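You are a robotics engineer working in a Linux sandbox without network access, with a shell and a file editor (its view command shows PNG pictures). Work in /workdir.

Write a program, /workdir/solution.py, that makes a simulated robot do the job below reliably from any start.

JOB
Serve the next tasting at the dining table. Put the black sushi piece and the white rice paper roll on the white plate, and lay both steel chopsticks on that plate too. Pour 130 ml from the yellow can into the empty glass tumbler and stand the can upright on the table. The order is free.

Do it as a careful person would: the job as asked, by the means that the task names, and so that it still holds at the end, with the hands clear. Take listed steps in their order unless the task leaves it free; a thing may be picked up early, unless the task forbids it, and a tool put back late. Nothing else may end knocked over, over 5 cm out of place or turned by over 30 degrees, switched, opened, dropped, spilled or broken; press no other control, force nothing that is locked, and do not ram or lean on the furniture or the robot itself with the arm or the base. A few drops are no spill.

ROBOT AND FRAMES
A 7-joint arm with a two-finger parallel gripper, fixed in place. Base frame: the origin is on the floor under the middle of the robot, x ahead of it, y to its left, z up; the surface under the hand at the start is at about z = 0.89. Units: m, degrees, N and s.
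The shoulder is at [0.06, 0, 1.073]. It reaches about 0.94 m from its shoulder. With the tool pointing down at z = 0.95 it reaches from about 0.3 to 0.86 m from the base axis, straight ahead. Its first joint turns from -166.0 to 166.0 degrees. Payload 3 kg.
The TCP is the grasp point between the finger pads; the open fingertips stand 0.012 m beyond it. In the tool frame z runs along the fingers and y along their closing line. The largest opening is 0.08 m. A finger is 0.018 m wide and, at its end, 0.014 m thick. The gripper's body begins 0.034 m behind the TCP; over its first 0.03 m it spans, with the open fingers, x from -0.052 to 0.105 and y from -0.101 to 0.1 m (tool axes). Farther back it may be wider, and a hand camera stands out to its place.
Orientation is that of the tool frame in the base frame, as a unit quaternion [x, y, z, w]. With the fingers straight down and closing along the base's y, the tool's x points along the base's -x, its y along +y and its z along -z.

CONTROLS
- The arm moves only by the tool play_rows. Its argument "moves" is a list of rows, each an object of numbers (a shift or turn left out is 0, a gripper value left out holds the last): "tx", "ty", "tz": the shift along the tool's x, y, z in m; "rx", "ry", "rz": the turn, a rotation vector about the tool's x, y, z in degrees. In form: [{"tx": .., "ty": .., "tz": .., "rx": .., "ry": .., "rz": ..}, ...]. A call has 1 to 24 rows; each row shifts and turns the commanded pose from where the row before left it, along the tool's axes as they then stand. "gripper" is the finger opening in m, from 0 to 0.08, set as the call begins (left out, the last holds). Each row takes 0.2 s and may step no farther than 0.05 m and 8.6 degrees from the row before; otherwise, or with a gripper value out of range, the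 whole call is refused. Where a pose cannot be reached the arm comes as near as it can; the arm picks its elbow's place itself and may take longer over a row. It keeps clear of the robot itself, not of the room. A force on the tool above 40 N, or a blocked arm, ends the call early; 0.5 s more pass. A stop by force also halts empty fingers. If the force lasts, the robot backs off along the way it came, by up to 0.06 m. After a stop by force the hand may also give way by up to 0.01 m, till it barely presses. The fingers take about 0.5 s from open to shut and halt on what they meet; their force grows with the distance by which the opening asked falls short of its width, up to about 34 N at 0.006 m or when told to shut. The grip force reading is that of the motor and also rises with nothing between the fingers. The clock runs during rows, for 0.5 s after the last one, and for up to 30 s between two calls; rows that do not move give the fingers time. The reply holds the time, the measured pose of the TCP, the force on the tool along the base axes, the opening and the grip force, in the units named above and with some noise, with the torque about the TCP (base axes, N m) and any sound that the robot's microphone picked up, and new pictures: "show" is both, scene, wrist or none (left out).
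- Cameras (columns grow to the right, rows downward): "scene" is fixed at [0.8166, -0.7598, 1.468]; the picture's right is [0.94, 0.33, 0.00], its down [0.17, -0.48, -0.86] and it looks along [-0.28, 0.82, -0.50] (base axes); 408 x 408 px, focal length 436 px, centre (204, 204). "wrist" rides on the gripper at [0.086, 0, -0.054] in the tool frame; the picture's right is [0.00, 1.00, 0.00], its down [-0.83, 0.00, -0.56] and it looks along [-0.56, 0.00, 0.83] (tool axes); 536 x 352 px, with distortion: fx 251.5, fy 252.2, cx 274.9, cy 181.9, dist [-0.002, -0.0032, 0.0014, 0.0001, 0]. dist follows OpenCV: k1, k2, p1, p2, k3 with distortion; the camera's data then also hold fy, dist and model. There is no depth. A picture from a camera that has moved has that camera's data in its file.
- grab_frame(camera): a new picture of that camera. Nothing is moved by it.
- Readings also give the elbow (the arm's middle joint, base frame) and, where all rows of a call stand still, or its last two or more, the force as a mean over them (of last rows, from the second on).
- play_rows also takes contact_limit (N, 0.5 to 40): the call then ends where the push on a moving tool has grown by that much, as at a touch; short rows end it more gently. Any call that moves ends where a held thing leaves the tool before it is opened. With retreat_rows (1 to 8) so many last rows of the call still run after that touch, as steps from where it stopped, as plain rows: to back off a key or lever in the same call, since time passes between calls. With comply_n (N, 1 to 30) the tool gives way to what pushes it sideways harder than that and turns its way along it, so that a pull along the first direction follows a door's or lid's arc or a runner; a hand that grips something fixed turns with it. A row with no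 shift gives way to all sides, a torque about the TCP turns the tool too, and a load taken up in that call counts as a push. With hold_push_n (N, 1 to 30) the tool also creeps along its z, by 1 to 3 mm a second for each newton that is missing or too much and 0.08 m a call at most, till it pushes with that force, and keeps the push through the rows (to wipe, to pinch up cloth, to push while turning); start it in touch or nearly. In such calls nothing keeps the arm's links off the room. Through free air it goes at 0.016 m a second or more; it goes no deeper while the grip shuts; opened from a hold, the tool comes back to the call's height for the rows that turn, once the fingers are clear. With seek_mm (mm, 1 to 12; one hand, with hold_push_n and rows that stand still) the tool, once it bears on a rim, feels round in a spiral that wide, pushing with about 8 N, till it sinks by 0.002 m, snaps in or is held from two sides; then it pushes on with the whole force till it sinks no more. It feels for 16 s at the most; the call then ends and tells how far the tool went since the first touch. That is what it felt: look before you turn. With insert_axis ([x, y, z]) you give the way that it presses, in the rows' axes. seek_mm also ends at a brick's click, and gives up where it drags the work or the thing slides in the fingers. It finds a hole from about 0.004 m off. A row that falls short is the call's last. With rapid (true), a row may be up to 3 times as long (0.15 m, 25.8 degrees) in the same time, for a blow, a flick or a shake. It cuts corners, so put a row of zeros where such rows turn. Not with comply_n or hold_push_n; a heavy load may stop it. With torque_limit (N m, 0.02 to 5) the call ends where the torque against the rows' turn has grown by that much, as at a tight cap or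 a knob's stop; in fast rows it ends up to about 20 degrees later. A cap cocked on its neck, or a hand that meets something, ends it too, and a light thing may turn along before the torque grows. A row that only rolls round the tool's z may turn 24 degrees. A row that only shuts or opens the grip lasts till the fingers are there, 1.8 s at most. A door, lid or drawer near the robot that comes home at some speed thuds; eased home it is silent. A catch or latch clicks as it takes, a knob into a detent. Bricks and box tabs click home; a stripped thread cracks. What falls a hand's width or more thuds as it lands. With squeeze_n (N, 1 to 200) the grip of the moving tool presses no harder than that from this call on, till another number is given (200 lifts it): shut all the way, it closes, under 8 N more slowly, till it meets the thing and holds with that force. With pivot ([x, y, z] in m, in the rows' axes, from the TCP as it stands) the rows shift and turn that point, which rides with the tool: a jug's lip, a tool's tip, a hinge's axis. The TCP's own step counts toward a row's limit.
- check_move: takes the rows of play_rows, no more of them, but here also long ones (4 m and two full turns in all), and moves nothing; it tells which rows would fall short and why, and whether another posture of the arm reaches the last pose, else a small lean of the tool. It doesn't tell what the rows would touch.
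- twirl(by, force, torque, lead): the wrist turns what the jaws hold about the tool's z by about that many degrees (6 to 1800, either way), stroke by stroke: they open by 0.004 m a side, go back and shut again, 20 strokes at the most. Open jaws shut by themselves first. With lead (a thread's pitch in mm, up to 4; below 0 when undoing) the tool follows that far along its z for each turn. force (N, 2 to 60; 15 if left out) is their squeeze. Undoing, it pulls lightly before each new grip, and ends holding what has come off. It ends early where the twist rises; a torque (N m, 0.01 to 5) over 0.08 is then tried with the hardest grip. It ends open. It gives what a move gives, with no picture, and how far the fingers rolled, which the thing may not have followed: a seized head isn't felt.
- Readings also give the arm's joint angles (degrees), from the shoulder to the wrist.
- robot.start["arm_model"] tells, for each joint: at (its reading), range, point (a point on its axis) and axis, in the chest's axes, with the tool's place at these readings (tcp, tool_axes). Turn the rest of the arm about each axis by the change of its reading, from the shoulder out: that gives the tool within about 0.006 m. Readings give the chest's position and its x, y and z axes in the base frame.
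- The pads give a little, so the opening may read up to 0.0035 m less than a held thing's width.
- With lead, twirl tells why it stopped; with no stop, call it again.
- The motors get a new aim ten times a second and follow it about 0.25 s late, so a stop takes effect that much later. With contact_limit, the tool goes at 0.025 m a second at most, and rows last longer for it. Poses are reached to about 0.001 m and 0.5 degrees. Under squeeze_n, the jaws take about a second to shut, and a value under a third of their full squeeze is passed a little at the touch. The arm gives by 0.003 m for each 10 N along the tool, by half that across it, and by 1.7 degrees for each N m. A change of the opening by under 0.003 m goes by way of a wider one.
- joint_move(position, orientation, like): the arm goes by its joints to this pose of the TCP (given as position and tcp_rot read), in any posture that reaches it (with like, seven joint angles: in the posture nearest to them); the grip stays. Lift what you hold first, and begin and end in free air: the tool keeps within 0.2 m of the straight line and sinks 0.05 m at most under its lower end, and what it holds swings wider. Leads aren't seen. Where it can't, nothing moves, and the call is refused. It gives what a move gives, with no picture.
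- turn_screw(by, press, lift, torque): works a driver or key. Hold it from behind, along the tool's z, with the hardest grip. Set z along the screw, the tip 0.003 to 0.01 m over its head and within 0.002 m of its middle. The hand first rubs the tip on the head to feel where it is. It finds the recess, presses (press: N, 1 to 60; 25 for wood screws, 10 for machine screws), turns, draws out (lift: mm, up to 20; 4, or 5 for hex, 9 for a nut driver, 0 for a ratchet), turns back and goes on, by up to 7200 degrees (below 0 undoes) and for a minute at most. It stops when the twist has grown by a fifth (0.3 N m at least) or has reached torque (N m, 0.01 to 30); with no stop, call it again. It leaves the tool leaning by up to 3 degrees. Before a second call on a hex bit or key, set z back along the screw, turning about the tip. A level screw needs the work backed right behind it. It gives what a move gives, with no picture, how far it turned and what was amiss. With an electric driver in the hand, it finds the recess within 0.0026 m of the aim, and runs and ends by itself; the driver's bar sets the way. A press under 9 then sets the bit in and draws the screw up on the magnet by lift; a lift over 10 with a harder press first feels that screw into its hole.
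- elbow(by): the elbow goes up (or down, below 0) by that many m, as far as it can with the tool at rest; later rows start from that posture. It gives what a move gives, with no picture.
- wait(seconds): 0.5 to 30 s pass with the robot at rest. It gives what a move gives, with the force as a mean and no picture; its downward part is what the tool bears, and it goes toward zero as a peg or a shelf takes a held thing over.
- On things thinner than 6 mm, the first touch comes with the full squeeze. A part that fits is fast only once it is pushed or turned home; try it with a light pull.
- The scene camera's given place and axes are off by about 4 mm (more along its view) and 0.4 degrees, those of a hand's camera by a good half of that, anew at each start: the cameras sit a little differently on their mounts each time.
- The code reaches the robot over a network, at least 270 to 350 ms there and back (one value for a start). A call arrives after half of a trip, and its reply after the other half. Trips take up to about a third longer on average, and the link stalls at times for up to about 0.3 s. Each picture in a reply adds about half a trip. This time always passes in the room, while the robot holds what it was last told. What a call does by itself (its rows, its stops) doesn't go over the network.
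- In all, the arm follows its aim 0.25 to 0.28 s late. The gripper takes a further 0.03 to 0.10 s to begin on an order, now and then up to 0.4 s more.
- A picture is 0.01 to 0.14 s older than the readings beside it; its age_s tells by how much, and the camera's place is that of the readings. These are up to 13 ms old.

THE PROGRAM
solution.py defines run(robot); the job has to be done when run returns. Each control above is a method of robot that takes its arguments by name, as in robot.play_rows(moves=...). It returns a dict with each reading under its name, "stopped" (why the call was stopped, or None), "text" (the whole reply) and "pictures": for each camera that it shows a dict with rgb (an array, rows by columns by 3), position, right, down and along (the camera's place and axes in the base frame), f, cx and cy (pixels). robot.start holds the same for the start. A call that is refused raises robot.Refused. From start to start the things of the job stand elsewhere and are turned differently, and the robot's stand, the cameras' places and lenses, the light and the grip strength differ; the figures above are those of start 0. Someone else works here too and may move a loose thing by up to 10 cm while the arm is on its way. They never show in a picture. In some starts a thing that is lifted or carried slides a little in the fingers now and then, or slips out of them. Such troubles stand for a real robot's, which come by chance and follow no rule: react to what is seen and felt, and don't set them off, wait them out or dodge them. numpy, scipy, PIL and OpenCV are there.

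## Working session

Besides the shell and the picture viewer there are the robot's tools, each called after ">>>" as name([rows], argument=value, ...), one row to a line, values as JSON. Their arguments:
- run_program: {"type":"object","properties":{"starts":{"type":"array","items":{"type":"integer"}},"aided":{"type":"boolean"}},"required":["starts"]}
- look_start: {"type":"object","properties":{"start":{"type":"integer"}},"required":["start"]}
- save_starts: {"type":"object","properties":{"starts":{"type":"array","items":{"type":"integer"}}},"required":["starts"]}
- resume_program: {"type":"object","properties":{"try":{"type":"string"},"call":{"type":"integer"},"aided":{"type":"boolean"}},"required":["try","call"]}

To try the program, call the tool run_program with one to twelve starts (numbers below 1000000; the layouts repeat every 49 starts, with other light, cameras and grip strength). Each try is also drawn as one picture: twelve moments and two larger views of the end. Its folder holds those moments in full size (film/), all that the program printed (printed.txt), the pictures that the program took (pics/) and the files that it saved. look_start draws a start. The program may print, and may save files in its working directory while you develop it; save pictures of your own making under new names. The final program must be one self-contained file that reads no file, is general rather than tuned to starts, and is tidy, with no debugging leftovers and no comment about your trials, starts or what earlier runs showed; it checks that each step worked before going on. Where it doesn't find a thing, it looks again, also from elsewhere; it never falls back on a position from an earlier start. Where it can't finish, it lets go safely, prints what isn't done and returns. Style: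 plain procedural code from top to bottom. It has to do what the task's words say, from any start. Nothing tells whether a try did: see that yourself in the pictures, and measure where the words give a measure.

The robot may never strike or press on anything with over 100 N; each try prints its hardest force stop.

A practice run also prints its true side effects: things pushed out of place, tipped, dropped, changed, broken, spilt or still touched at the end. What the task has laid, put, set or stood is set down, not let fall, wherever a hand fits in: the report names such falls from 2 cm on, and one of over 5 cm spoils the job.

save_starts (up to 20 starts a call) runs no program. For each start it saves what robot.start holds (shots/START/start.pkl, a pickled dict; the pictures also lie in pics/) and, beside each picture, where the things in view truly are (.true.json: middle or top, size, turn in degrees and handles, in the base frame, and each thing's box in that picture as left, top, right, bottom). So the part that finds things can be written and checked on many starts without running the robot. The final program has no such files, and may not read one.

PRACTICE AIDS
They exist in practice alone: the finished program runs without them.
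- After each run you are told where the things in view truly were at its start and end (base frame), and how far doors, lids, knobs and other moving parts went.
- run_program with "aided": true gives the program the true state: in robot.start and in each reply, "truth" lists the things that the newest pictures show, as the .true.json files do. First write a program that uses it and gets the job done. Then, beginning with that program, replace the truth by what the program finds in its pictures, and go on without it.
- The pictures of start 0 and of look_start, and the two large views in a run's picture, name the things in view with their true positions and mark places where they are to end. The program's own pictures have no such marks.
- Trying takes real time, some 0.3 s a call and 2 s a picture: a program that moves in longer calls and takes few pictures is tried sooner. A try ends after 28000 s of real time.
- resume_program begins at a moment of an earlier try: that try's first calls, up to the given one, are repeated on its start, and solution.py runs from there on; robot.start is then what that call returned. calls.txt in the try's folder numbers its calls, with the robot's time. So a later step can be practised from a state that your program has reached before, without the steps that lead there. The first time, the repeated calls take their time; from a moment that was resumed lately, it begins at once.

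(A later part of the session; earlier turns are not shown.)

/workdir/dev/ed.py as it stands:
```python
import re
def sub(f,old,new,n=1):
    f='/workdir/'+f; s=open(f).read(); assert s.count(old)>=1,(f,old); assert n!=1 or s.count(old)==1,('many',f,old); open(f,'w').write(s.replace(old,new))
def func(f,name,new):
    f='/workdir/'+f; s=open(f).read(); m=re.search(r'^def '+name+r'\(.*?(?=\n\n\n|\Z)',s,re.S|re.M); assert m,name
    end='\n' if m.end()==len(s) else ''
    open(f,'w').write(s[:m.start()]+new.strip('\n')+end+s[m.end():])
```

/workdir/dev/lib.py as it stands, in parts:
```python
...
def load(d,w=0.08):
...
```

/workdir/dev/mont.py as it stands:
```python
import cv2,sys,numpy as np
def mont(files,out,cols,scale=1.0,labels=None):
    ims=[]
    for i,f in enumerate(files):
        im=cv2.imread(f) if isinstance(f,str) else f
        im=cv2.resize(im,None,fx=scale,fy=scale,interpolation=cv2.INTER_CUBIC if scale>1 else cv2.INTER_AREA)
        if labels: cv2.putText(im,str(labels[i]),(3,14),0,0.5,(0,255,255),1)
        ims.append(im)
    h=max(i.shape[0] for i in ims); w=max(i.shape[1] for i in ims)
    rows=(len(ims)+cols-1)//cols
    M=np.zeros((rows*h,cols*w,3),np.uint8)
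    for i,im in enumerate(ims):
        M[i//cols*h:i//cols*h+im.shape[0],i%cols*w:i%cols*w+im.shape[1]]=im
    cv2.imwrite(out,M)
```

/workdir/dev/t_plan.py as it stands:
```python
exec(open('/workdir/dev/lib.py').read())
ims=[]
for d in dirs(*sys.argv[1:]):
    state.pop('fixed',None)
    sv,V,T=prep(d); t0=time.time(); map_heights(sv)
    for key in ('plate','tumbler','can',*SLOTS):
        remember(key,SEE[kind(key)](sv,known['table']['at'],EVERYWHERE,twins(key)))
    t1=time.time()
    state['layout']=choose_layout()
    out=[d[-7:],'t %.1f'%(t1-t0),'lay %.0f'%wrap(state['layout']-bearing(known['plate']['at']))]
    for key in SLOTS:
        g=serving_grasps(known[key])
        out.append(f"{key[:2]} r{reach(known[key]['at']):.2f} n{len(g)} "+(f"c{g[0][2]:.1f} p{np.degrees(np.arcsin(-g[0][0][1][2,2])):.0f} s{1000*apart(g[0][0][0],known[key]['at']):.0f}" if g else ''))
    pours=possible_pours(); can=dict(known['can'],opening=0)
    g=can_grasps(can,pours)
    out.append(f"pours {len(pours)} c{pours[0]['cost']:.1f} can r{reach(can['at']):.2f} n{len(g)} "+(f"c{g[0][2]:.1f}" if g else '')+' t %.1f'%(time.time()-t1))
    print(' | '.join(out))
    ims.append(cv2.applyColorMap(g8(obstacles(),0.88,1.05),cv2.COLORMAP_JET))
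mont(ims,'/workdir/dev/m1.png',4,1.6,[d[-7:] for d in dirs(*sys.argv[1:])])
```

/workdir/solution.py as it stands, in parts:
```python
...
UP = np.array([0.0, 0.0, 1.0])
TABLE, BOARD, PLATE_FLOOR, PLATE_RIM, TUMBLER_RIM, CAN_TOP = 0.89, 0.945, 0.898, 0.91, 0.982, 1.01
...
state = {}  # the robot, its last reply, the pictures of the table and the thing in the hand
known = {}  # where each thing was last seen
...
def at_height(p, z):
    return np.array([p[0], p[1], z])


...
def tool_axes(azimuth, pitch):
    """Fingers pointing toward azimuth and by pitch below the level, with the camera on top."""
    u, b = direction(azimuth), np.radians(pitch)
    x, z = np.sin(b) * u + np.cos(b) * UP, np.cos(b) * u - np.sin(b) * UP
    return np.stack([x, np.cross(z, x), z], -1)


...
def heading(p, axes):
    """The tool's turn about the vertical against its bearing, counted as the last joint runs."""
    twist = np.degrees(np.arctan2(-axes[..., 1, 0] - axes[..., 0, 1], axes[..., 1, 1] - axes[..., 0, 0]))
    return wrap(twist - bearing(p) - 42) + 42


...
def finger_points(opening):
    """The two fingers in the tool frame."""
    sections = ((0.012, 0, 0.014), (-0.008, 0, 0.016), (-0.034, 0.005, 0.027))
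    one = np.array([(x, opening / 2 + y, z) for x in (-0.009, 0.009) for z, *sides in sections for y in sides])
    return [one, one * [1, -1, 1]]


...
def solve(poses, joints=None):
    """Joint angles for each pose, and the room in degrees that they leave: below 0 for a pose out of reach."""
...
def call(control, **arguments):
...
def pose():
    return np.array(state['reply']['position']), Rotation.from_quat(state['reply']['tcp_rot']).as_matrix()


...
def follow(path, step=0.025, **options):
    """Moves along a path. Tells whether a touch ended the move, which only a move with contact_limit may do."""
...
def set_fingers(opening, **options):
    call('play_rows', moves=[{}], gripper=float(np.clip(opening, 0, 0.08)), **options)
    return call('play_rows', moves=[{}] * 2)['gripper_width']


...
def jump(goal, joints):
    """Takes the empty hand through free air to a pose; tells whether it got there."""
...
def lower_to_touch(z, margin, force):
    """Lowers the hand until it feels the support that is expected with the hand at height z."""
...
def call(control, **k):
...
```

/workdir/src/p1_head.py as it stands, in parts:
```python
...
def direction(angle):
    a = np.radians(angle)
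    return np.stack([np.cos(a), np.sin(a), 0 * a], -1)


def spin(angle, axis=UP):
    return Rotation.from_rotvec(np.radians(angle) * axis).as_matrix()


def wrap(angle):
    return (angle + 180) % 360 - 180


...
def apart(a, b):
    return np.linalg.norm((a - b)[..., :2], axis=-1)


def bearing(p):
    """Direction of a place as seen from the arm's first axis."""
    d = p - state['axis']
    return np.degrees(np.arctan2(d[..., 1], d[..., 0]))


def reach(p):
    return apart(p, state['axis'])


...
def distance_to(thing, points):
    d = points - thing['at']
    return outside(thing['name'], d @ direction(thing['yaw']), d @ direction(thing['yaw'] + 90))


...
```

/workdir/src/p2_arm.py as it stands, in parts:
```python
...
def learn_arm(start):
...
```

View /workdir/start0/pics/000_scene.png

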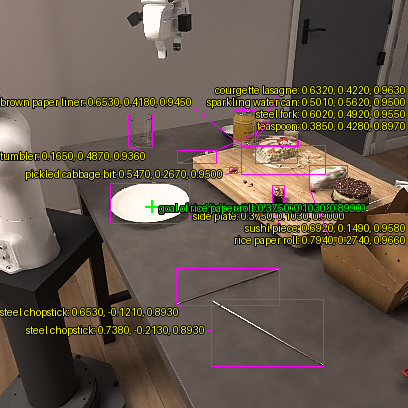

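```bash
cd /workdir; ls shots/7 shots/7/pics 2>/dev/null; python - <<'E'
import json,glob
f=sorted(glob.glob('/workdir/shots/7/**/*.true.json',recursive=True)); print(f)
for g in f[:1]:
    print(open(g).read()[:3500])
E
cat dev/stats.py
```

```text
shots/7:
pics
start.pkl

shots/7/pics:
000_scene.json
000_scene.png
000_scene.true.json
000_wrist.json
000_wrist.png
000_wrist.true.json
['/workdir/shots/7/pics/000_scene.true.json', '/workdir/shots/7/pics/000_wrist.true.json']
{"time_s": 0.0, "things": [{"name": "steel chopstick", "centre": [0.54, -0.085, 0.893], "size": [0.23, 0.006, 0.005], "yaw": -178.0, "tilt": 0, "foot_top_z": [0.89, 0.895], "box": [135, 196, 188, 198]}, {"name": "side plate", "centre": [0.353, 0.139, 0.9], "size": [0.2, 0.197, 0.02], "yaw": 70.0, "tilt": 0, "foot_top_z": [0.89, 0.91], "box": [174, 207, 231, 234]}, {"name": "steel chopstick", "centre": [0.776, -0.133, 0.893], "size": [0.23, 0.006, 0.005], "yaw": 125.0, "tilt": 0, "foot_top_z": [0.89, 0.895]}, {"name": "sushi piece", "centre": [0.657, 0.185, 0.958], "corners": [[0.662, 0.201, 0.959], [0.644, 0.197, 0.969], [0.65, 0.169, 0.966], [0.666, 0.166, 0.956]], "top_z": 0.976, "box": [107, 204, 116, 215]}, {"name": "rice paper roll", "centre": [0.759, 0.31, 0.966], "corners": [[0.777, 0.349, 0.964], [0.714, 0.305, 0.963], [0.729, 0.266, 0.962], [0.801, 0.313, 0.959]], "top_z": 0.992, "box": [46, 214, 82, 235]}, {"name": "sparkling water can", "centre": [0.324, 0.573, 0.95], "size": [0.066, 0.064, 0.12], "yaw": -165.0, "tilt": 0, "foot_top_z": [0.89, 1.01], "box": [186, 264, 217, 325]}, {"name": "tumbler", "centre": [0.108, 0.288, 0.936], "size": [0.08, 0.078, 0.092], "yaw": 102.0, "tilt": 0, "foot_top_z": [0.89, 0.982], "box": [267, 217, 296, 256]}, {"name": "pickled cabbage bit", "centre": [0.559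, 0.247, 0.949], "size": [0.011, 0.01, 0.008], "yaw": -45.0, "tilt": 0, "foot_top_z": [0.945, 0.953]}, {"name": "pickled cabbage bit", "centre": [0.512, 0.303, 0.95], "size": [0.016, 0.024, 0.009], "yaw": -45.0, "tilt": 0, "foot_top_z": [0.945, 0.954]}]}
import pickle,glob,numpy as np,cv2
np.set_printoptions(precision=2,suppress=True,linewidth=200)
def proj(v,P):
    d=(np.array(P)-v['position']); x,y,z=d@v['right'],d@v['down'],d@v['along']
    return v['cx']+v['f']*x/z,v['cy']+v['fy']*y/z
D={}
rng=np.random.default_rng(0)
for f in sorted(glob.glob('runs/008*/log.pkl')):
    L=pickle.load(open(f,'rb')); sv=[l[1] for l in L if l[0]=='survey']
    px=np.concatenate([v['rgb'][40:240:4,130:400:4].reshape(-1,3) for v in sv]).astype(float)+1
    c=px/px[:,1:2]; wb=np.ones(3)
    for t in(.25,.12,.06): wb=np.median(c[abs(c-wb).max(1)<t],0)
    T={t['name']:t for l in L for t in l[3]}
    print(f,wb)
    for l in L:
        v=l[1]; im=cv2.GaussianBlur(v['rgb'].astype(np.float32),(0,0),.8)/wb+1
        def add(k,P):
            u,w=proj(v,P); ok=(u>0)&(u<535)&(w>0)&(w<240)
            D.setdefault(k,[]).append(im[w[ok].astype(int),u[ok].astype(int)])
        n=rng.normal(size=(200,3))*[1,1,0]
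        C=lambda k:np.array(T[k]['centre']) if k in T else np.array([9.,9,0])
        add('plate',C('side plate')+n*.02); add('roll',C('rice paper roll')+[0,0,.012]+n*.007); add('sushi',C('sushi piece')+n*.005)
        add('cookie',C('chocolate cookie sandwich')+[0,0,.02]+n*.01)
        b=C('bamboo serving board'); b[2]=.945; add('board',b+n*.02)
        add('box',C('dessert takeaway box left flap')+n*.005)
        m=C('teaspoon')*2-b; m=C('teaspoon')+.25*(C('teaspoon')-b); m[2]=.89; add('table',m+n*.015)
        if l[0]=='survey': add('can',C('sparkling water can')+[0,0,-.01]+n*.005); add('floor',np.array([-.3,.3,0])+n*.1); add('floor',np.array([-.1,-.6,0])+n*.1)
for k,v in D.items():
    v=np.concatenate(v); q=[2,10,50,90,98]
    print(k,len(v),'r',np.percentile(v[:,0]/v[:,1],q),'b',np.percentile(v[:,2]/v[:,1],q),'G',np.percentile(v[:,1],q).round())
print({k:(t.get('size'),t.get('top_z')) for k,t in T.items()})
```

```bash
cd /workdir; time python dev/t_plan.py 008 2>&1 | tail -14
```

```text
_start0 | t 29.8 | lay -90 | ch r0.60 n108 c0.0 p90 s0 | ch r0.71 n80 c0.0 p90 s0 | su r0.65 n47 c0.9 p80 s0 | ro r0.78 n93 c1.0 p82 s0 | pours 135 c-0.6 can r0.72 n75 c-0.3 t 6.4
start12 | t 28.0 | lay -105 | ch r0.47 n94 c0.0 p90 s0 | ch r0.62 n100 c0.0 p90 s0 | su r0.69 n45 c0.0 p90 s0 | ro r0.83 n61 c1.9 p70 s0 | pours 97 c-0.4 can r0.76 n73 c-0.2 t 4.8
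start14 | t 33.8 | lay -30 | ch r0.53 n108 c0.6 p80 s20 | ch r0.48 n102 c1.2 p80 s80 | su r0.62 n50 c0.8 p80 s0 | ro r0.76 n43 c2.1 p58 s12 | pours 95 c-0.4 can r0.82 n62 c-0.2 t 5.1
start15 | t 28.3 | lay -90 | ch r0.73 n90 c0.0 p90 s0 | ch r0.52 n74 c0.0 p90 s0 | su r0.72 n40 c0.0 p90 s0 | ro r0.84 n50 c1.5 p72 s12 | pours 109 c-0.5 can r0.68 n80 c0.0 t 4.6
start16 | t 30.7 | lay -45 | ch r0.51 n108 c0.2 p90 s40 | ch r0.58 n106 c0.5 p80 s20 | su r0.62 n50 c0.7 p80 s0 | ro r0.76 n56 c1.4 p58 s0 | pours 43 c-0.3 can r0.86 n48 c0.0 t 5.3
start17 | t 28.8 | lay -90 | ch r0.79 n55 c0.0 p90 s0 | ch r0.56 n97 c0.0 p90 s0 | su r0.70 n43 c0.0 p90 s0 | ro r0.83 n59 c0.8 p80 s0 | pours 53 c-0.3 can r0.87 n46 c0.0 t 4.7
start18 | t 28.9 | lay -90 | ch r0.58 n99 c0.0 p90 s0 | ch r0.48 n101 c0.0 p90 s0 | su r0.66 n45 c0.0 p90 s0 | ro r0.81 n75 c1.9 p80 s0 | pours 129 c-0.6 can r0.83 n58 c-0.1 t 4.9
start19 | t 26.6 | lay -90 | ch r0.51 n108 c0.0 p90 s0 | ch r0.72 n80 c1.9 p62 s80 | su r0.69 n46 c1.0 p80 s0 | ro r0.81 n75 c2.5 p74 s0 | pours 97 c-0.5 can r0.92 n25 c-0.1 t 4.5
start20 | t 24.5 | lay -90 | ch r0.66 n108 c0.0 p90 s0 | ch r0.52 n90 c0.0 p90 s0 | su r0.69 n41 c0.1 p90 s0 | ro r0.83 n67 c2.1 p80 s0 | pours 118 c-0.5 can r0.65 n78 c-0.1 t 4.1
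start21 | t 26.6 | lay -60 | ch r0.57 n104 c0.0 p90 s0 | ch r0.72 n90 c0.0 p90 s0 | su r0.70 n39 c0.1 p90 s0 | ro r0.83 n63 c2.5 p72 s0 | pours 28 c-0.2 can r0.74 n73 c0.2 t 4.7
start22 | t 26.7 | lay 90 | ch r0.59 n105 c0.0 p90 s0 | ch r0.77 n62 c0.0 p90 s0 | su r0.74 n34 c0.0 p90 s0 | ro r0.89 n15 c3.1 p61 s0 | pours 80 c-0.4 can r0.69 n80 c-0.2 t 3.8
_start9 | t 19.8 | lay 75 | ch r0.59 n108 c0.0 p90 s0 | ch r0.88 n14 c104.2 p55 s0 | su r0.72 n42 c0.3 p90 s0 | ro r0.85 n48 c0.7 p72 s0 | pours 43 c-0.3 can r0.69 n80 c-0.0 t 3.4
real	7m37.679s
user	7m22.380s
sys	0m5.840s
```

View /workdir/dev/m1.png

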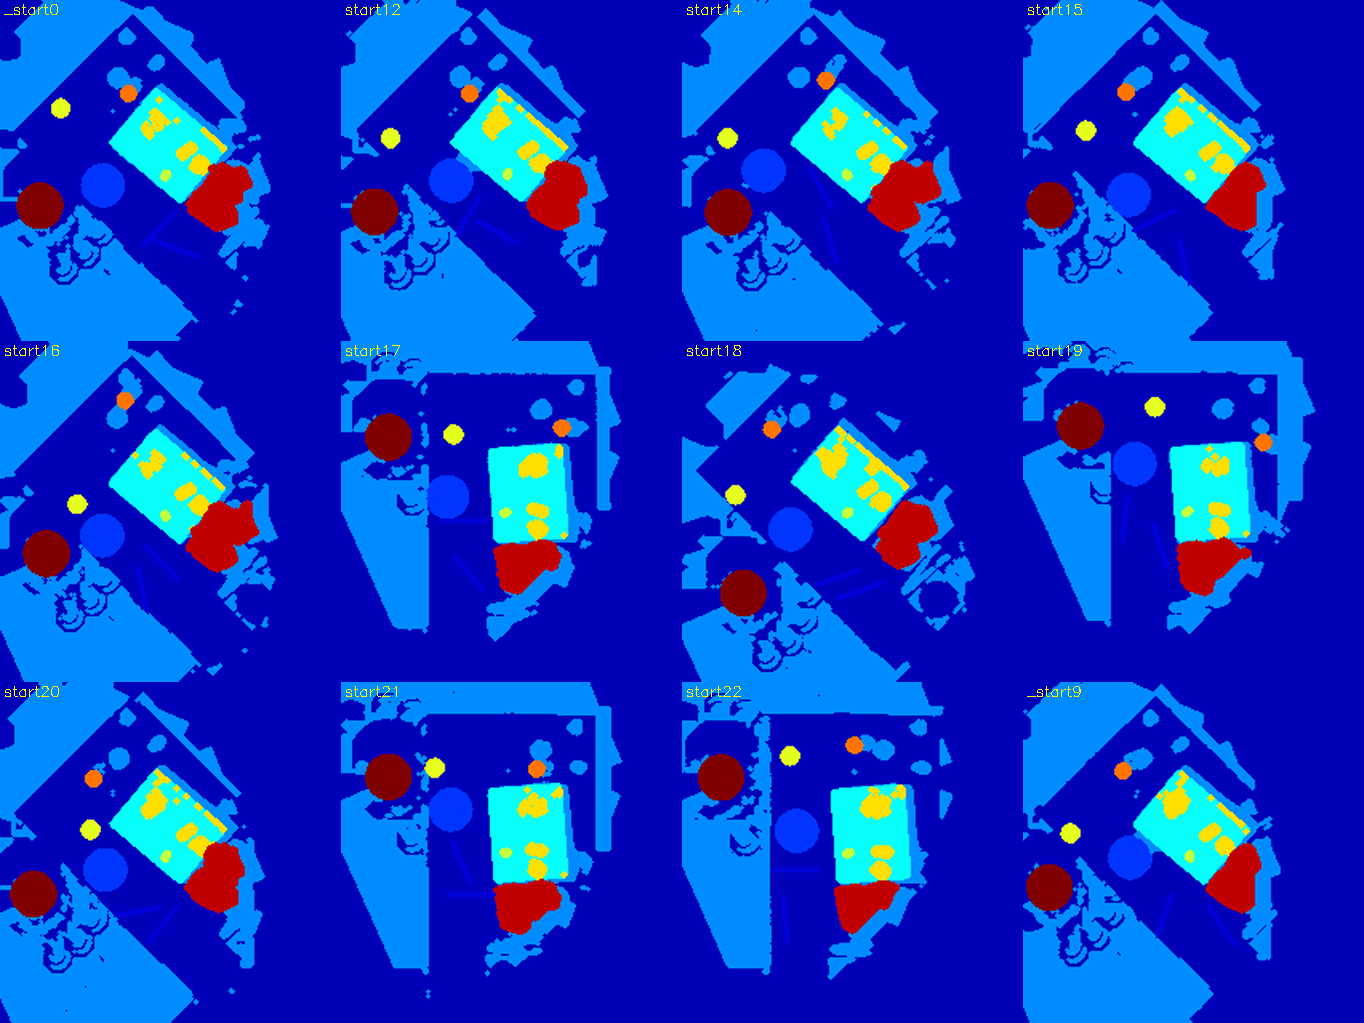

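```bash
cd /workdir; cat > dev/t_st.py <<'E'
exec(open('/workdir/dev/lib.py').read())
import json
for s in range(35):
    T={}
    for f in glob.glob(f'/workdir/shots/{s}/pics/*.true.json'):
        for t in json.load(open(f))['things']:
            l=T.setdefault(t['name'],[])
            if all(o['centre']!=t['centre'] for o in l): l.append(t)
    st=pickle.load(open(f'/workdir/shots/{s}/start.pkl','rb')); learn_arm(st)
    b=T.get('bamboo serving board',[None])[0]
    out=[]
    for t in T.get('steel chopstick',[]):
        c=np.array(t['centre']); o=f"r{reach(c):.2f} b{bearing(c):4.0f} yaw{wrap(t['yaw']-bearing(c)):5.0f}"
        if b and 'yaw' in b:
            B=dict(name='board',at=np.array(b['centre']),yaw=b['yaw'])
            o+=' board %.3f wing %.3f'%(distance_to(B,c),min(distance_to(B,c+k*0.101*direction(t['yaw']+90)) for k in(-1,1)))
        out.append(o)
    print(s,b and (b.get('size'),b.get('yaw')),' | '.join(out))
print(T.keys())
E
python dev/t_st.py
```

```text
0 None r0.61 b -12 yaw -123 | r0.71 b -17 yaw   -4
1 None r0.75 b -63 yaw   88
2 None r0.51 b -62 yaw  -27 | r0.74 b -67 yaw   10
3 None r0.40 b  22 yaw -102 | r0.57 b   3 yaw  -24
4 None r0.53 b  -2 yaw   58 | r0.65 b -13 yaw    8
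5 None r0.47 b   6 yaw   16 | r0.54 b  -8 yaw -120
6 ([0.462, 0.36, 0.055], -40.0) r0.50 b -12 yaw  -65 board 0.233 wing 0.157 | r0.66 b -11 yaw -126 board 0.183 wing 0.137
7 None r0.49 b -10 yaw -168 | r0.73 b -11 yaw  136
8 None r0.53 b -11 yaw -102 | r0.77 b -13 yaw  133
9 None r0.59 b -15 yaw  -96 | r0.88 b -13 yaw  -44
10 ([0.462, 0.36, 0.055], -40.0) r0.55 b -16 yaw  149 board 0.293 wing 0.196 | r0.68 b  -6 yaw  -94 board 0.162 wing 0.186
11 None r0.71 b  -7 yaw   40 | r0.56 b   0 yaw -141
12 None r0.46 b  -3 yaw   62 | r0.62 b -10 yaw  -18
13 None r0.67 b -63 yaw  -93 | r0.86 b -67 yaw   10
14 None r0.48 b  15 yaw  -76 | r0.53 b -16 yaw  -57
15 None r0.52 b  -9 yaw -144 | r0.73 b -23 yaw  -55
16 None r0.58 b  -5 yaw  139 | r0.51 b -21 yaw  120
17 None r0.56 b -48 yaw   48 | r0.79 b -60 yaw   11
18 None r0.48 b   9 yaw   10 | r0.58 b   1 yaw   18
19 None r0.51 b -65 yaw  147 | r0.73 b -57 yaw  -15
20 None r0.52 b -10 yaw -159 | r0.66 b -13 yaw -117
21 None r0.73 b -55 yaw   53 | r0.57 b -50 yaw  164
22 None r0.59 b -52 yaw -129 | r0.77 b -66 yaw  159
23 None r0.58 b  -2 yaw   47 | r0.59 b -13 yaw -110
24 None r0.58 b -21 yaw  -17 | r0.52 b  -3 yaw  172
25 None r0.56 b -14 yaw -106 | r0.80 b -23 yaw  138
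26 ([0.462, 0.36, 0.055], -86.0) r0.41 b -46 yaw   92 board 0.243 wing 0.176 | r0.60 b -55 yaw -134 board 0.190 wing 0.166
27 None r0.47 b -12 yaw -124 | r0.79 b -16 yaw -119
28 None r0.56 b -12 yaw -125 | r0.77 b -12 yaw  171
29 None r0.68 b   1 yaw  -49 | r0.75 b -22 yaw -155
30 None r0.47 b  -3 yaw   32 | r0.72 b -12 yaw  147
31 None 
32 None r0.56 b -14 yaw -107 | r0.53 b  -5 yaw   57
33 ([0.462, 0.36, 0.055], -40.0) r0.41 b  -2 yaw -119 board 0.213 wing 0.198 | r0.57 b -12 yaw  138 board 0.204 wing 0.118
34 None r0.50 b -12 yaw -137 | r0.76 b -15 yaw -112
dict_keys(['steel chopstick', 'side plate', 'sushi piece', 'rice paper roll', 'sparkling water can', 'tumbler'])
```

```bash
cd /workdir; cat > dev/t_st.py <<'E'
exec(open('/workdir/dev/lib.py').read())
import json
for s in range(35):
    T={}
    def add(t):
        l=T.setdefault(t['name'],[])
        if all(np.linalg.norm(np.subtract(o['centre'],t['centre']))>0.01 for o in l): l.append(t)
    for f in glob.glob(f'/workdir/shots/{s}/pics/*.true.json'):
        for t in json.load(open(f))['things']: add(t)
    st=pickle.load(open(f'/workdir/shots/{s}/start.pkl','rb')); learn_arm(st)
    g=lambda n:np.array(T[n][0]['centre']) if n in T else None
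    su,ro,b=g('sushi piece'),g('rice paper roll'),g('bamboo serving board')
    if su is None or ro is None: print(s,'-',list(T)); continue
    a=np.degrees(np.arctan2(*(ro-su)[1::-1]))
    if b is not None: print('   board rel',((b-su)@spin(a)),T['bamboo serving board'][0]['yaw']-a)
    print(s,'%.3f %.1f'%(apart(su,ro),a),su[:2])
E
python dev/t_st.py
```

```text
0 0.161 50.8 [0.692 0.149]
1 0.161 5.7 [ 0.595 -0.434]
2 0.161 5.7 [ 0.645 -0.384]
3 0.161 50.8 [0.586 0.397]
4 0.161 50.8 [0.727 0.185]
5 0.161 50.8 [0.692 0.22 ]
   board rel [ 0.1241  0.0884 -0.041 ] -90.78555486469749
6 0.161 50.8 [0.657 0.185]
7 0.161 50.8 [0.657 0.185]
8 0.161 50.8 [0.727 0.185]
9 0.161 50.8 [0.763 0.149]
   board rel [ 0.1247  0.0876 -0.041 ] -90.78555486469745
10 0.161 50.8 [0.692 0.22 ]
11 0.161 50.8 [0.763 0.22 ]
12 0.161 50.8 [0.727 0.185]
13 0.161 5.7 [ 0.595 -0.434]
14 0.161 50.8 [0.657 0.185]
15 0.161 50.8 [0.763 0.149]
16 0.161 50.8 [0.657 0.185]
17 0.161 5.7 [ 0.645 -0.384]
18 0.161 50.8 [0.586 0.397]
19 0.161 5.7 [ 0.595 -0.434]
20 0.161 50.8 [0.727 0.185]
21 0.161 5.7 [ 0.645 -0.384]
22 0.161 5.7 [ 0.695 -0.384]
23 0.161 50.8 [0.763 0.149]
24 0.161 50.8 [0.727 0.185]
25 0.161 50.8 [0.727 0.114]
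   board rel [ 0.1244  0.0881 -0.041 ] -91.71059313749964
26 0.161 5.7 [ 0.645 -0.334]
27 0.161 50.8 [0.727 0.114]
28 0.161 50.8 [0.763 0.149]
29 0.161 50.8 [0.727 0.185]
30 0.161 50.8 [0.727 0.185]
31 0.161 5.7 [ 0.595 -0.034]
32 0.161 50.8 [0.657 0.185]
   board rel [ 0.1241  0.0884 -0.041 ] -90.78555486469749
33 0.161 50.8 [0.657 0.185]
34 0.161 50.8 [0.692 0.15 ]
```

```bash
cd /workdir; for s in 7 14; do echo == $s; grep -E "TROUBLE|STOP|pick|serving_grasps|slide n|carry|SOUND" runs/013_start$s/log.txt | cut -c1-210 | head -48; done
```

```text
== 7
  81.0 serving_grasps 99 ([0.582, -0.083, 0.904], 90, 190, 0.35)
 119.4 pick chopstick 1 [ 0.5423 -0.084 ] yaw 1 sc 0.74 <99> -> None [ 0.5823 -0.0828  0.9208] 0.0041 31.8
 126.3 carry <2> -> 0 [0.3472 0.2083 0.9435] 0.0041 
 172.1 serving_grasps 84 ([0.8, -0.168, 0.904], 90, 137, 0.29)
 207.6 pick chopstick 2 [ 0.7773 -0.1351] yaw 124 sc 0.77 <84> -> None [ 0.7995 -0.1677  0.9211] 0.0036 31.7
 212.0 STOP play_rows stopped in row 9: the held thing left the tool; the commanded pose is now the measured one
 213.9 TROUBLE in follow the chopstick slipped out of the fingers [ 0.6624 -0.1273  0.9226] 0.0001
 256.8 serving_grasps 100 ([0.698, -0.088, 0.904], 90, -48, 0.29)
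 292.5 pick chopstick 2 [ 0.721  -0.1215] yaw 124 sc 0.80 <100> -> None [ 0.698  -0.0887  0.9206] 0.0029 32.3
 297.1 STOP play_rows stopped in row 10: the held thing left the tool; the commanded pose is now the measured one
 298.9 TROUBLE in follow the chopstick slipped out of the fingers [ 0.6458 -0.0275  1.0206] 0.0001
 339.6 serving_grasps 100 ([0.666, -0.064, 0.904], 90, -35, 0.29)
 375.4 pick chopstick 2 [ 0.6958 -0.0903] yaw 139 sc 0.83 <100> -> None [ 0.6653 -0.0635  0.9211] 0.0027 31.9
 377.6 TROUBLE in follow the chopstick slipped out of the fingers [ 0.6656 -0.0634  0.9529] 0.0
 378.6 STOP play_rows stopped in row 1: the held thing left the tool; the commanded pose is now the measured one
 380.5 TROUBLE in follow a move was stopped: stopped in row 1: the held thing left the tool; the commanded pose is now the measured one [ 0.6654 -0.0634  0.953 ] 0.0
 421.4 serving_grasps 100 ([0.722, -0.114, 0.904], 90, 150, 0.29)
 460.3 pick chopstick 2 [ 0.6908 -0.0886] yaw 140 sc 0.82 <100> -> None [ 0.7215 -0.1141  0.9207] 0.004 32.3
 468.9 carry <2> -> 0 [0.365  0.1924 0.9462] 0.004 
 512.6 serving_grasps 50 ([0.655, 0.187, 0.962], 90, -107, 0.0)
 538.2 pick sushi [0.6554 0.1873] yaw 90 sc 1.14 <50> -> None [0.655  0.1879 0.9802] 0.0212 3.7
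 547.3 carry <2> -> 0 [0.4052 0.1546 0.946 ] 0.0212 
 586.8 serving_grasps 103 ([0.749, 0.302, 0.97], 80, 11, 1.99)
 611.8 pick roll [0.759  0.3092] yaw 35 sc 1.23 <103> -> None [0.7491 0.3031 0.9881] 0.0472 3.7
 624.5 carry <2> -> 0 [0.358  0.1097 0.9727] 0.0472 
 685.7 pick can [0.3249 0.5732] yaw 0 sc 0.43 open 12 <80> -> None [0.3227 0.5695 1.0067] 0.0642 24.8
 697.0 carry <7> <7> -> 0 [0.1928 0.2983 1.0967] 0.0642 
 697.0    slide n70 2 [0. 0. 0.] [-25.  -0.  29.] true tilt 0 0.0642
 798.4    slide n72 0 [0. 0. 0.] [-25.  -0.  29.] true tilt 48 0.0642
 810.0    slide n74 0 [0. 0. 0.] [-25.   0.  30.] true tilt 63 0.0642
 825.3    slide n75 0 [0. 0. 0.] [-25.   0.  29.] true tilt 67 0.0642
 840.5    slide n76 0 [0. 0. 0.] [-25.   0.  30.] true tilt 71 0.0642
 856.0    slide n77 0 [0. 0. 0.] [-25.   0.  30.] true tilt 75 0.0642
 871.3    slide n78 -2 [0. 0. 0.] [-25.   0.  30.] true tilt 78 0.0642
 886.9    slide n79 0 [ 2.  1. -1.] [-24.   1.  32.] true tilt 82 0.0638
 932.4    slide n80 -6 [1. 0. 2.] [-23.   1.  32.] true tilt 83 0.0638
1038.8    slide n81 -4 [ 2. -0. -0.] [-23.   0.  32.] true tilt 84 0.0638
1145.3    slide n82 -2 [ 2. -0. -0.] [-23.  -0.  32.] true tilt 84 0.0638
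== 14
  80.7 serving_grasps 108 ([0.578, -0.163, 0.905], 80, -56, 0.59)
 120.6 STOP play_rows stopped in row 5: the held thing left the tool; the commanded pose is now the measured one
 122.5 TROUBLE in follow the chopstick slipped out of the fingers [ 0.5795 -0.1618  0.9225] 0.0002
 141.7 serving_grasps 108 ([0.582, -0.166, 0.905], 80, -56, 0.59)
 179.5 pick chopstick 1 [ 0.5759 -0.1464] yaw 107 sc 0.81 <108> -> None [ 0.5817 -0.1654  0.9212] 0.0032 26.0
 184.8 STOP play_rows stopped in row 14: the held thing left the tool; the commanded pose is now the measured one
 186.8 TROUBLE in follow the chopstick slipped out of the fingers [0.543  0.0244 0.9299] 0.0
 229.8 serving_grasps 108 ([0.553, -0.037, 0.905], 80, 123, 0.59)
 266.7 pick chopstick 1 [ 0.5622 -0.0545] yaw 119 sc 0.79 <108> -> None [ 0.5531 -0.0356  0.9221] 0.0037 26.0
 275.8 carry <2> -> 0 [0.2378 0.2691 0.9434] 0.0037 
 316.1 serving_grasps 102 ([0.56, 0.055, 0.905], 80, -67, 1.2)
 353.7 pick chopstick 2 [0.5219 0.1254] yaw 119 sc 0.81 <102> -> None [0.5607 0.0549 0.9223] 0.0019 25.7
 358.9 STOP play_rows stopped in row 13: the held thing left the tool; the commanded pose is now the measured one
 360.7 TROUBLE in follow the chopstick slipped out of the fingers [0.4006 0.2281 0.9506] 0.0
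 405.8 serving_grasps 86 ([0.33, 0.254, 0.906], 70, 121, 2.09)
 445.7 pick chopstick 2 [0.4067 0.233 ] yaw 165 sc 0.55 <86> -> None [0.3293 0.2543 0.9235] 0.0035 26.5
 455.8 carry <2> -> 0 [0.2747 0.2714 0.9464] 0.0035 
 521.0 serving_grasps 48 ([0.656, 0.186, 0.962], 70, -97, 0.82)
 548.1 pick sushi [0.6555 0.1856] yaw 100 sc 1.22 <48> -> None [0.6561 0.1858 0.9788] 0.0202 5.7
 555.3 carry <2> -> 0 [0.2594 0.2087 0.9448] 0.0202 
 596.6 serving_grasps 31 ([0.759, 0.309, 0.97], 65, 191, 2.43)
 621.1 pick roll [0.7586 0.309 ] yaw 35 sc 1.25 <31> -> None [0.7583 0.3091 0.988 ] 0.0457 3.9
 634.2 carry <2> -> 0 [0.1944 0.1794 0.9758] 0.0457 
 698.7 pick can [0.5485 0.6614] yaw 0 sc 0.47 open 204 <62> -> None [0.5462 0.6592 1.0057] 0.0641 24.9
 698.7    slide n72 0 [0. 0. 0.] [-24.  -0.  29.] true tilt 0 0.0641
 712.8 carry <171> -> 0 [0.3112 0.5672 1.0061] 0.0641 
 712.8    slide n73 2 [0. 0. 0.] [-24.  -0.  30.] true tilt 1 0.0641
 770.2 pick can [0.3139 0.5727] yaw 0 sc 0.42 open 216 <82> -> None [0.3176 0.5718 1.0065] 0.0646 24.6
 775.0 STOP play_rows stopped in row 10: the held thing left the tool; the commanded pose is now the measured one
 776.9 TROUBLE in follow the can slipped out of the fingers [0.2045 0.5381 1.0093] 0.0
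 851.3 TROUBLE in locate the can was not found [0.158  0.4868 1.1104] 0.0796
 925.2 TROUBLE in locate the can was not found [0.0446 0.6085 1.1104] 0.0796
 999.5 TROUBLE in locate the can was not found [0.1576 0.487  1.1106] 0.0796
1066.8 TROUBLE in locate the can was not found [0.0444 0.6085 1.1101] 0.0796
1098.8 serving_grasps 52 ([0.292, 0.269, 0.926], 70, -29, 0.88)
1135.0 pick chopstick 2 [0.2734 0.2624] yaw 20 sc 0.57 <52> -> None [0.2919 0.2694 0.9419] 0.004 26.1
1138.6 carry <2> -> 0 [0.2191 0.2471 0.9493] 0.004 
```

```bash
cd /workdir; cat > dev/exp_stick.py <<'E'

np.set_printoptions(precision=4, suppress=True, linewidth=200)
def run(robot):
    state.update(robot=robot, reply=robot.start, held=None, mount=np.zeros(6), blocked=[], doubted=[], laid=set())
    learn_arm(robot.start)
    def sticks(cam='wrist'):
        return [t for t in call('grab_frame', camera=cam)['truth'] if 'chopstick' in t['name']]
    S = min(sticks('scene'), key=lambda t: reach(np.array(t['centre'])))
    home = np.array(S['centre'])
    trials = [(sh, pi, li, sq) for sh, pi in ((0.04, 90), (-0.04, 90), (0.02, 80), (-0.02, 80), (0, 60), (0.08, 90), (-0.08, 90)) for li, sq in ((0.0007, 30), (-0.0004, 30), (-0.0004, 10))]
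    for shift, pitch, lift, squeeze in trials:
        c, yaw = np.array(S['centre']), S['yaw']
        az = min((yaw, yaw + 180), key=lambda a: abs(heading(c, tool_axes(a, 90)) - 42))
        axes = tool_axes(az, pitch)
        tips = -(np.concatenate(finger_points(0.03)) @ axes[2]).min()
        p = at_height(c + shift * direction(yaw), TABLE + tips + 0.002)
        if pose()[0][2] > 1.05:
            jump((at_height(p, 1.1), axes), solve([(at_height(p, 1.1), axes)])[0][0])
        follow([(p + 0.04 * UP, axes)])
        set_fingers(0.03, squeeze_n=squeeze)
        follow([(p + 0.006 * UP, axes)], 0.01)
        lower_to_touch(p[2] - 0.002, 0.02, 2)
        z0 = pose()[0][2]; f0 = state['reply']['ft_force'][2]
        follow([(pose()[0] + lift * UP, axes)])
        z1 = pose()[0][2]; f1 = state['reply']['ft_force'][2]
        w = set_fingers(0, squeeze_n=squeeze)
        q = pose()[0]; f2 = state['reply']['ft_force'][2]
        state['held'] = dict(name='chopstick', key='c', at=c); known['c'] = {}
        out = 'held'
        try:
            follow([(q + 0.018 * UP, axes)], 0.005)
            follow([(q + 0.06 * UP, axes), (q + [-0.04, 0.04, 0.06], spin(25) @ axes), (q + [0.03, -0.04, 0.03], spin(-25) @ axes), (q + 0.04 * UP, axes)])
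            t = min(sticks(), key=lambda t: apart(np.array(t['centre']), q))
            out = f"held tilt {t['tilt']} w {state['reply']['gripper_width']}"
            follow([(at_height(home + shift * direction(yaw), q[2] + 0.002), axes)], 0.006)
            state['held'] = None
        except Trouble as e:
            out = f'DROP {pose()[0] - q}'
            state['held'] = None
            call('play_rows', moves=[{}] * 3)
        print(shift, pitch, lift, squeeze, f'| z {z0:.4f} {z1:.4f} {q[2]:.4f} f {f0} {f1} {f2} w {w} |', out)
        set_fingers(0.02)
        follow([(at_height(pose()[0], 1.0), axes)])
        S = min(sticks() or sticks('scene'), key=lambda t: apart(np.array(t['centre']), home))
E
cat src/p[0-9]*.py dev/exp_stick.py > solution.py
```

```text
(no output)
```

>>> run_program(starts=[10,20], aided=true)

```text
start 10: the program ran to its end; ended at 601 s after 358 calls; force stops 0; side effects: none; picture: runs/014_start10/film.png
truly, at the start (base frame, m): steel chopstick middle [0.589, -0.148, 0.893], turned 133.0 degrees; side plate middle [0.393, 0.229, 0.9], turned 41.0 degrees; steel chopstick middle [0.736, -0.068, 0.893], turned -100.0 degrees; sushi piece middle [0.692, 0.22, 0.958]; rice paper roll middle [0.794, 0.345, 0.966]; sparkling water can middle [0.513, 0.776, 0.95], turned -53.0 degrees; tumbler middle [0.128, 0.53, 0.936], turned 100.0 degrees; pickled cabbage bit middle [0.547, 0.338, 0.95], turned -45.0 degrees; pickled cabbage bit middle [0.595, 0.282, 0.949], turned -45.0 degrees; courgette lasagne middle [0.632, 0.493, 0.963]; nut cheese crumb middle [0.659, 0.407, 0.951], turned -45.0 degrees; teaspoon middle [0.385, 0.499, 0.897], turned 51.0 degrees; brown paper liner middle [0.653, 0.489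, 0.945]; steel fork middle [0.602, 0.563, 0.955], turned 34.0 degrees; nut cheese crumb middle [0.711, 0.428, 0.949], turned -45.0 degrees; bamboo serving board middle [0.703, 0.372, 0.917], turned -40.0 degrees
truly, at the end (base frame, m): steel chopstick middle [0.589, -0.148, 0.893], turned 127.0 degrees; side plate middle [0.393, 0.229, 0.9], turned 41.0 degrees; steel chopstick middle [0.736, -0.068, 0.893], turned -100.0 degrees; sushi piece middle [0.692, 0.22, 0.958]; rice paper roll middle [0.794, 0.345, 0.966]; sparkling water can middle [0.513, 0.776, 0.95], turned -53.0 degrees; tumbler middle [0.128, 0.53, 0.936], turned 100.0 degrees; dessert takeaway box front flap middle [0.874, -0.001, 0.982], turned to 100.0 degrees (shut 0.0, open 100.0); dessert takeaway box left flap middle [0.849, 0.107, 0.98], turned to 88.0 degrees (shut 0.0, open 100.0); dessert takeaway box middle [0.917, 0.058, 0.922], turned -36.0 degrees; dessert takeaway box right flap middle [0.991, 0.005, 0.979], turned to 104.0 degrees (shut 0.0, open 100.0); tongs middle [1.054, -0.056, 0.905], turned 47.0 degrees
truly, parts that move: dessert takeaway box front flap turns from 0 (shut) to 100 (open) degrees: 100 at the start, 100 to 100 on the way, 100 at the end; dessert takeaway box left flap turns from 0 (shut) to 100 (open) degrees: 88 at the start, 88 to 88 on the way, 88 at the end; dessert takeaway box right flap turns from 0 (shut) to 100 (open) degrees: 104 at the start, 104 to 104 on the way, 104 at the end; dessert takeaway box back flap turns from 0 (shut) to 100 (open) degrees: 86 at the start, 86 to 86 on the way, 86 at the end
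0.04 90 0.0007 30 | z 0.9024 0.9024 0.9024 f 0.6 1.2 0.0 w 0.0026 | held tilt 1 w 0.0026
0.04 90 -0.0004 30 | z 0.9025 0.9025 0.9025 f -0.1 0.1 0.0 w 0.0027 | held tilt 1 w 0.0027
0.04 90 -0.0004 10 | z 0.9023 0.9023 0.9023 f -0.1 0.2 3.1 w 0.003 | held tilt 0 w 0.003
-0.04 90 0.0007 30 | z 0.9023 0.9024 0.9023 f 0.2 0.5 -0.1 w 0.004 | held tilt 1 w 0.004
-0.04 90 -0.0004 30 | z 0.9024 0.9025 0.9024 f -0.5 -0.2 0.2 w 0.0041 | DROP [-0.0013 -0.0001  0.0396]
-0.04 90 -0.0004 10 | z 0.9025 0.9025 0.9026 f 1.0 0.8 -0.2 w 0.0043 | held tilt 1 w 0.0043
0.02 80 0.0007 30 | z 0.9038 0.9049 0.9049 f 0.3 -0.1 0.6 w 0.0031 | held tilt 0 w 0.0031
0.02 80 -0.0004 30 | z 0.9036 0.9035 0.9034 f -0.4 -0.6 2.3 w 0.0034 | held tilt 1 w 0.0034
0.02 80 -0.0004 10 | z 0.9036 0.9035 0.9035 f 0.2 0.5 3.9 w 0.0033 | held tilt 0 w 0.0033
-0.02 80 0.0007 30 | z 0.9036 0.9048 0.9047 f 0.5 -0.2 -0.5 w 0.0035 | held tilt 0 w 0.0035
-0.02 80 -0.0004 30 | z 0.9036 0.9037 0.9037 f 0.2 0.7 0.3 w 0.0037 | held tilt 1 w 0.0037
-0.02 80 -0.0004 10 | z 0.9038 0.9038 0.9038 f 0.9 0.3 -1.2 w 0.0041 | held tilt 0 w 0.0041
0 60 0.0007 30 | z 0.9053 0.9061 0.9060 f 0.2 -0.3 -0.1 w 0.0028 | held tilt 0 w 0.0028
0 60 -0.0004 30 | z 0.9051 0.9051 0.9051 f -0.1 2.9 2.7 w 0.0036 | held tilt 0 w 0.0036
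0 60 -0.0004 10 | z 0.9051 0.9051 0.9050 f -0.4 -0.3 0.1 w 0.0037 | held tilt 0 w 0.0037
0.08 90 0.0007 30 | z 0.9023 0.9023 0.9023 f 0.9 -0.1 0.4 w 0.0024 | held tilt 5 w 0.0024
0.08 90 -0.0004 30 | z 0.9024 0.9024 0.9024 f 0.6 -0.4 -0.6 w 0.0021 | held tilt 0 w 0.0021
0.08 90 -0.0004 10 | z 0.9025 0.9025 0.9026 f 0.2 0.7 -0.4 w 0.0026 | held tilt 0 w 0.0026
-0.08 90 0.0007 30 | z 0.9023 0.9032 0.9032 f 0.5 -0.4 -0.3 w 0.0047 | held tilt 0 w 0.0047
-0.08 90 -0.0004 30 | z 0.9025 0.9025 0.9024 f 1.0 2.5 3.7 w 0.0046 | held tilt 1 w 0.0046
-0.08 90 -0.0004 10 | z 0.9023 0.9023 0.9023 f 0.3 1.9 0.1 w 0.0048 | held tilt 1 w 0.0048

start 20: the program ran to its end; ended at 633 s after 357 calls; force stops 0; side effects: none; picture: runs/014_start20/film.png
truly, at the start (base frame, m): steel chopstick middle [0.567, -0.091, 0.893], turned -169.0 degrees; side plate middle [0.419, 0.121, 0.9], turned 86.0 degrees; steel chopstick middle [0.707, -0.153, 0.893], turned -130.0 degrees; sushi piece middle [0.727, 0.185, 0.958]; rice paper roll middle [0.829, 0.31, 0.966]; sparkling water can middle [0.361, 0.575, 0.95], turned -52.0 degrees; tumbler middle [0.346, 0.322, 0.936], turned 132.0 degrees; pickled cabbage bit middle [0.582, 0.303, 0.95], turned -45.0 degrees; pickled cabbage bit middle [0.63, 0.247, 0.949], turned -45.0 degrees
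truly, at the end (base frame, m): steel chopstick middle [0.567, -0.091, 0.893], turned -169.0 degrees; side plate middle [0.419, 0.121, 0.9], turned 86.0 degrees; steel chopstick middle [0.717, -0.162, 0.893], turned -125.0 degrees; sushi piece middle [0.727, 0.185, 0.958]; rice paper roll middle [0.829, 0.31, 0.966]; sparkling water can middle [0.361, 0.575, 0.95], turned -52.0 degrees; tumbler middle [0.346, 0.322, 0.936], turned 132.0 degrees; dessert takeaway box front flap middle [0.909, -0.036, 0.982], turned to 100.0 degrees (shut 0.0, open 100.0); dessert takeaway box left flap middle [0.885, 0.072, 0.98], turned to 88.0 degrees (shut 0.0, open 100.0); dessert takeaway box middle [0.952, 0.023, 0.922], turned -36.0 degrees; dessert takeaway box back flap middle [0.991, 0.077, 0.982], turned to 86.0 degrees (shut 0.0, open 100.0); dessert takeaway box right flap middle [1.026, -0.031, 0.979], turned to 104.0 degrees (shut 0.0, open 100.0); pickled cabbage bit middle [0.582, 0.303, 0.95], turned -45.0 degrees; chocolate cookie sandwich middle [0.889, 0.243, 0.965]; lasagne takeaway box front flap middle [1.03, 0.095, 0.982], turned to 84.0 degrees (shut 0.0, open 100.0); bamboo serving board middle [0.738, 0.337, 0.917], turned -40.0 degrees
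truly, parts that move: dessert takeaway box front flap turns from 0 (shut) to 100 (open) degrees: 100 at the start, 100 to 100 on the way, 100 at the end; dessert takeaway box left flap turns from 0 (shut) to 100 (open) degrees: 88 at the start, 88 to 88 on the way, 88 at the end; dessert takeaway box back flap turns from 0 (shut) to 100 (open) degrees: 86 at the start, 86 to 86 on the way, 86 at the end; dessert takeaway box right flap turns from 0 (shut) to 100 (open) degrees: 104 at the start, 104 to 104 on the way, 104 at the end; lasagne takeaway box front flap turns from 0 (shut) to 100 (open) degrees: 84 at the start, 84 to 84 on the way, 84 at the end
0.04 90 0.0007 30 | z 0.9024 0.9024 0.9024 f -0.6 -0.4 1.6 w 0.0023 | held tilt 0 w 0.0023
0.04 90 -0.0004 30 | z 0.9024 0.9024 0.9024 f 0.3 0.6 2.2 w 0.0026 | held tilt 11 w 0.0026
0.04 90 -0.0004 10 | z 0.9025 0.9025 0.9024 f -0.5 0.2 -0.2 w 0.0033 | held tilt 4 w 0.0033
-0.04 90 0.0007 30 | z 0.9023 0.9025 0.9025 f 0.4 0.2 0.2 w 0.0037 | held tilt 0 w 0.0037
-0.04 90 -0.0004 30 | z 0.9024 0.9024 0.9024 f 0.6 -0.3 0.4 w 0.0039 | held tilt 0 w 0.0039
-0.04 90 -0.0004 10 | z 0.9023 0.9024 0.9024 f 0.7 0.3 -0.1 w 0.0043 | held tilt 0 w 0.0043
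0.02 80 0.0007 30 | z 0.9036 0.9047 0.9045 f 0.6 -0.9 -0.2 w 0.0028 | held tilt 0 w 0.0028
0.02 80 -0.0004 30 | z 0.9037 0.9037 0.9038 f 1.5 -0.5 0.5 w 0.0028 | held tilt 1 w 0.0028
0.02 80 -0.0004 10 | z 0.9037 0.9037 0.9037 f 0.1 0.3 -0.1 w 0.0032 | held tilt 2 w 0.003
-0.02 80 0.0007 30 | z 0.9036 0.9048 0.9047 f 0.7 0.3 0.4 w 0.0035 | held tilt 0 w 0.0035
-0.02 80 -0.0004 30 | z 0.9037 0.9037 0.9037 f 0.5 1.2 -0.4 w 0.0037 | held tilt 1 w 0.0037
-0.02 80 -0.0004 10 | z 0.9037 0.9037 0.9037 f 0.3 0.9 3.1 w 0.004 | held tilt 1 w 0.004
0 60 0.0007 30 | z 0.9051 0.9063 0.9061 f -0.6 -0.7 0.0 w 0.0033 | held tilt 0 w 0.0033
0 60 -0.0004 30 | z 0.9051 0.9051 0.9051 f 0.2 0.2 0.2 w 0.0031 | held tilt 1 w 0.003
0 60 -0.0004 10 | z 0.9051 0.9051 0.9051 f 0.7 0.2 -0.7 w 0.0041 | held tilt 0 w 0.0041
0.08 90 0.0007 30 | z 0.9023 0.9031 0.9030 f -0.2 0.4 0.0 w 0.0022 | held tilt 0 w 0.0022
0.08 90 -0.0004 30 | z 0.9023 0.9023 0.9024 f -0.1 1.3 -1.4 w 0.0007 | DROP [0.0001 0.0001 0.018 ]
0.08 90 -0.0004 10 | z 0.9024 0.9024 0.9024 f 1.4 0.8 3.5 w 0.0026 | held tilt 5 w 0.0026
-0.08 90 0.0007 30 | z 0.9023 0.9023 0.9030 f 0.1 0.1 1.3 w 0.0045 | held tilt 1 w 0.0044
-0.08 90 -0.0004 30 | z 0.9024 0.9024 0.9024 f 0.5 0.1 0.1 w 0.0043 | held tilt 1 w 0.0043
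-0.08 90 -0.0004 10 | z 0.9023 0.9023 0.9024 f -0.4 0.1 -0.5 w 0.0047 | held tilt 1 w 0.0047
```

```bash
cd /workdir; python - <<'E'
exec(open('dev/ed.py').read())
sub('dev/exp_stick.py',"trials = [(sh, pi, li, sq) for sh, pi in ((0.04, 90), (-0.04, 90), (0.02, 80), (-0.02, 80), (0, 60), (0.08, 90), (-0.08, 90)) for li, sq in ((0.0007, 30), (-0.0004, 30), (-0.0004, 10))]",
"trials = [(sh, pi, li, sq) for sh, pi in ((0.04, 90), (-0.04, 90), (0.02, 80), (0.04, 80), (0, 60), (0.07, 80), (-0.07, 75), (0.05, 90), (0.03, 70), (0.06, 90)) for li, sq in ((0, 30), (0, 12), (0, 6))]")
sub('dev/exp_stick.py',"S = min(sticks('scene'), key=lambda t: reach(np.array(t['centre'])))\n    home = np.array(S['centre'])","S = min(sticks('scene'), key=lambda t: t['centre'][1] + 2 * (reach(np.array(t['centre'])) > 0.7))\n    home = np.array(S['centre']) + [0, -0.04, 0]")
sub('dev/exp_stick.py',"print(shift, pitch, lift, squeeze, f'| z {z0:.4f} {z1:.4f} {q[2]:.4f} f {f0} {f1} {f2} w {w} |', out)","print(shift, pitch, squeeze, w, out)")
E
cat src/p[0-9]*.py dev/exp_stick.py > solution.py
```

```text
(no output)
```

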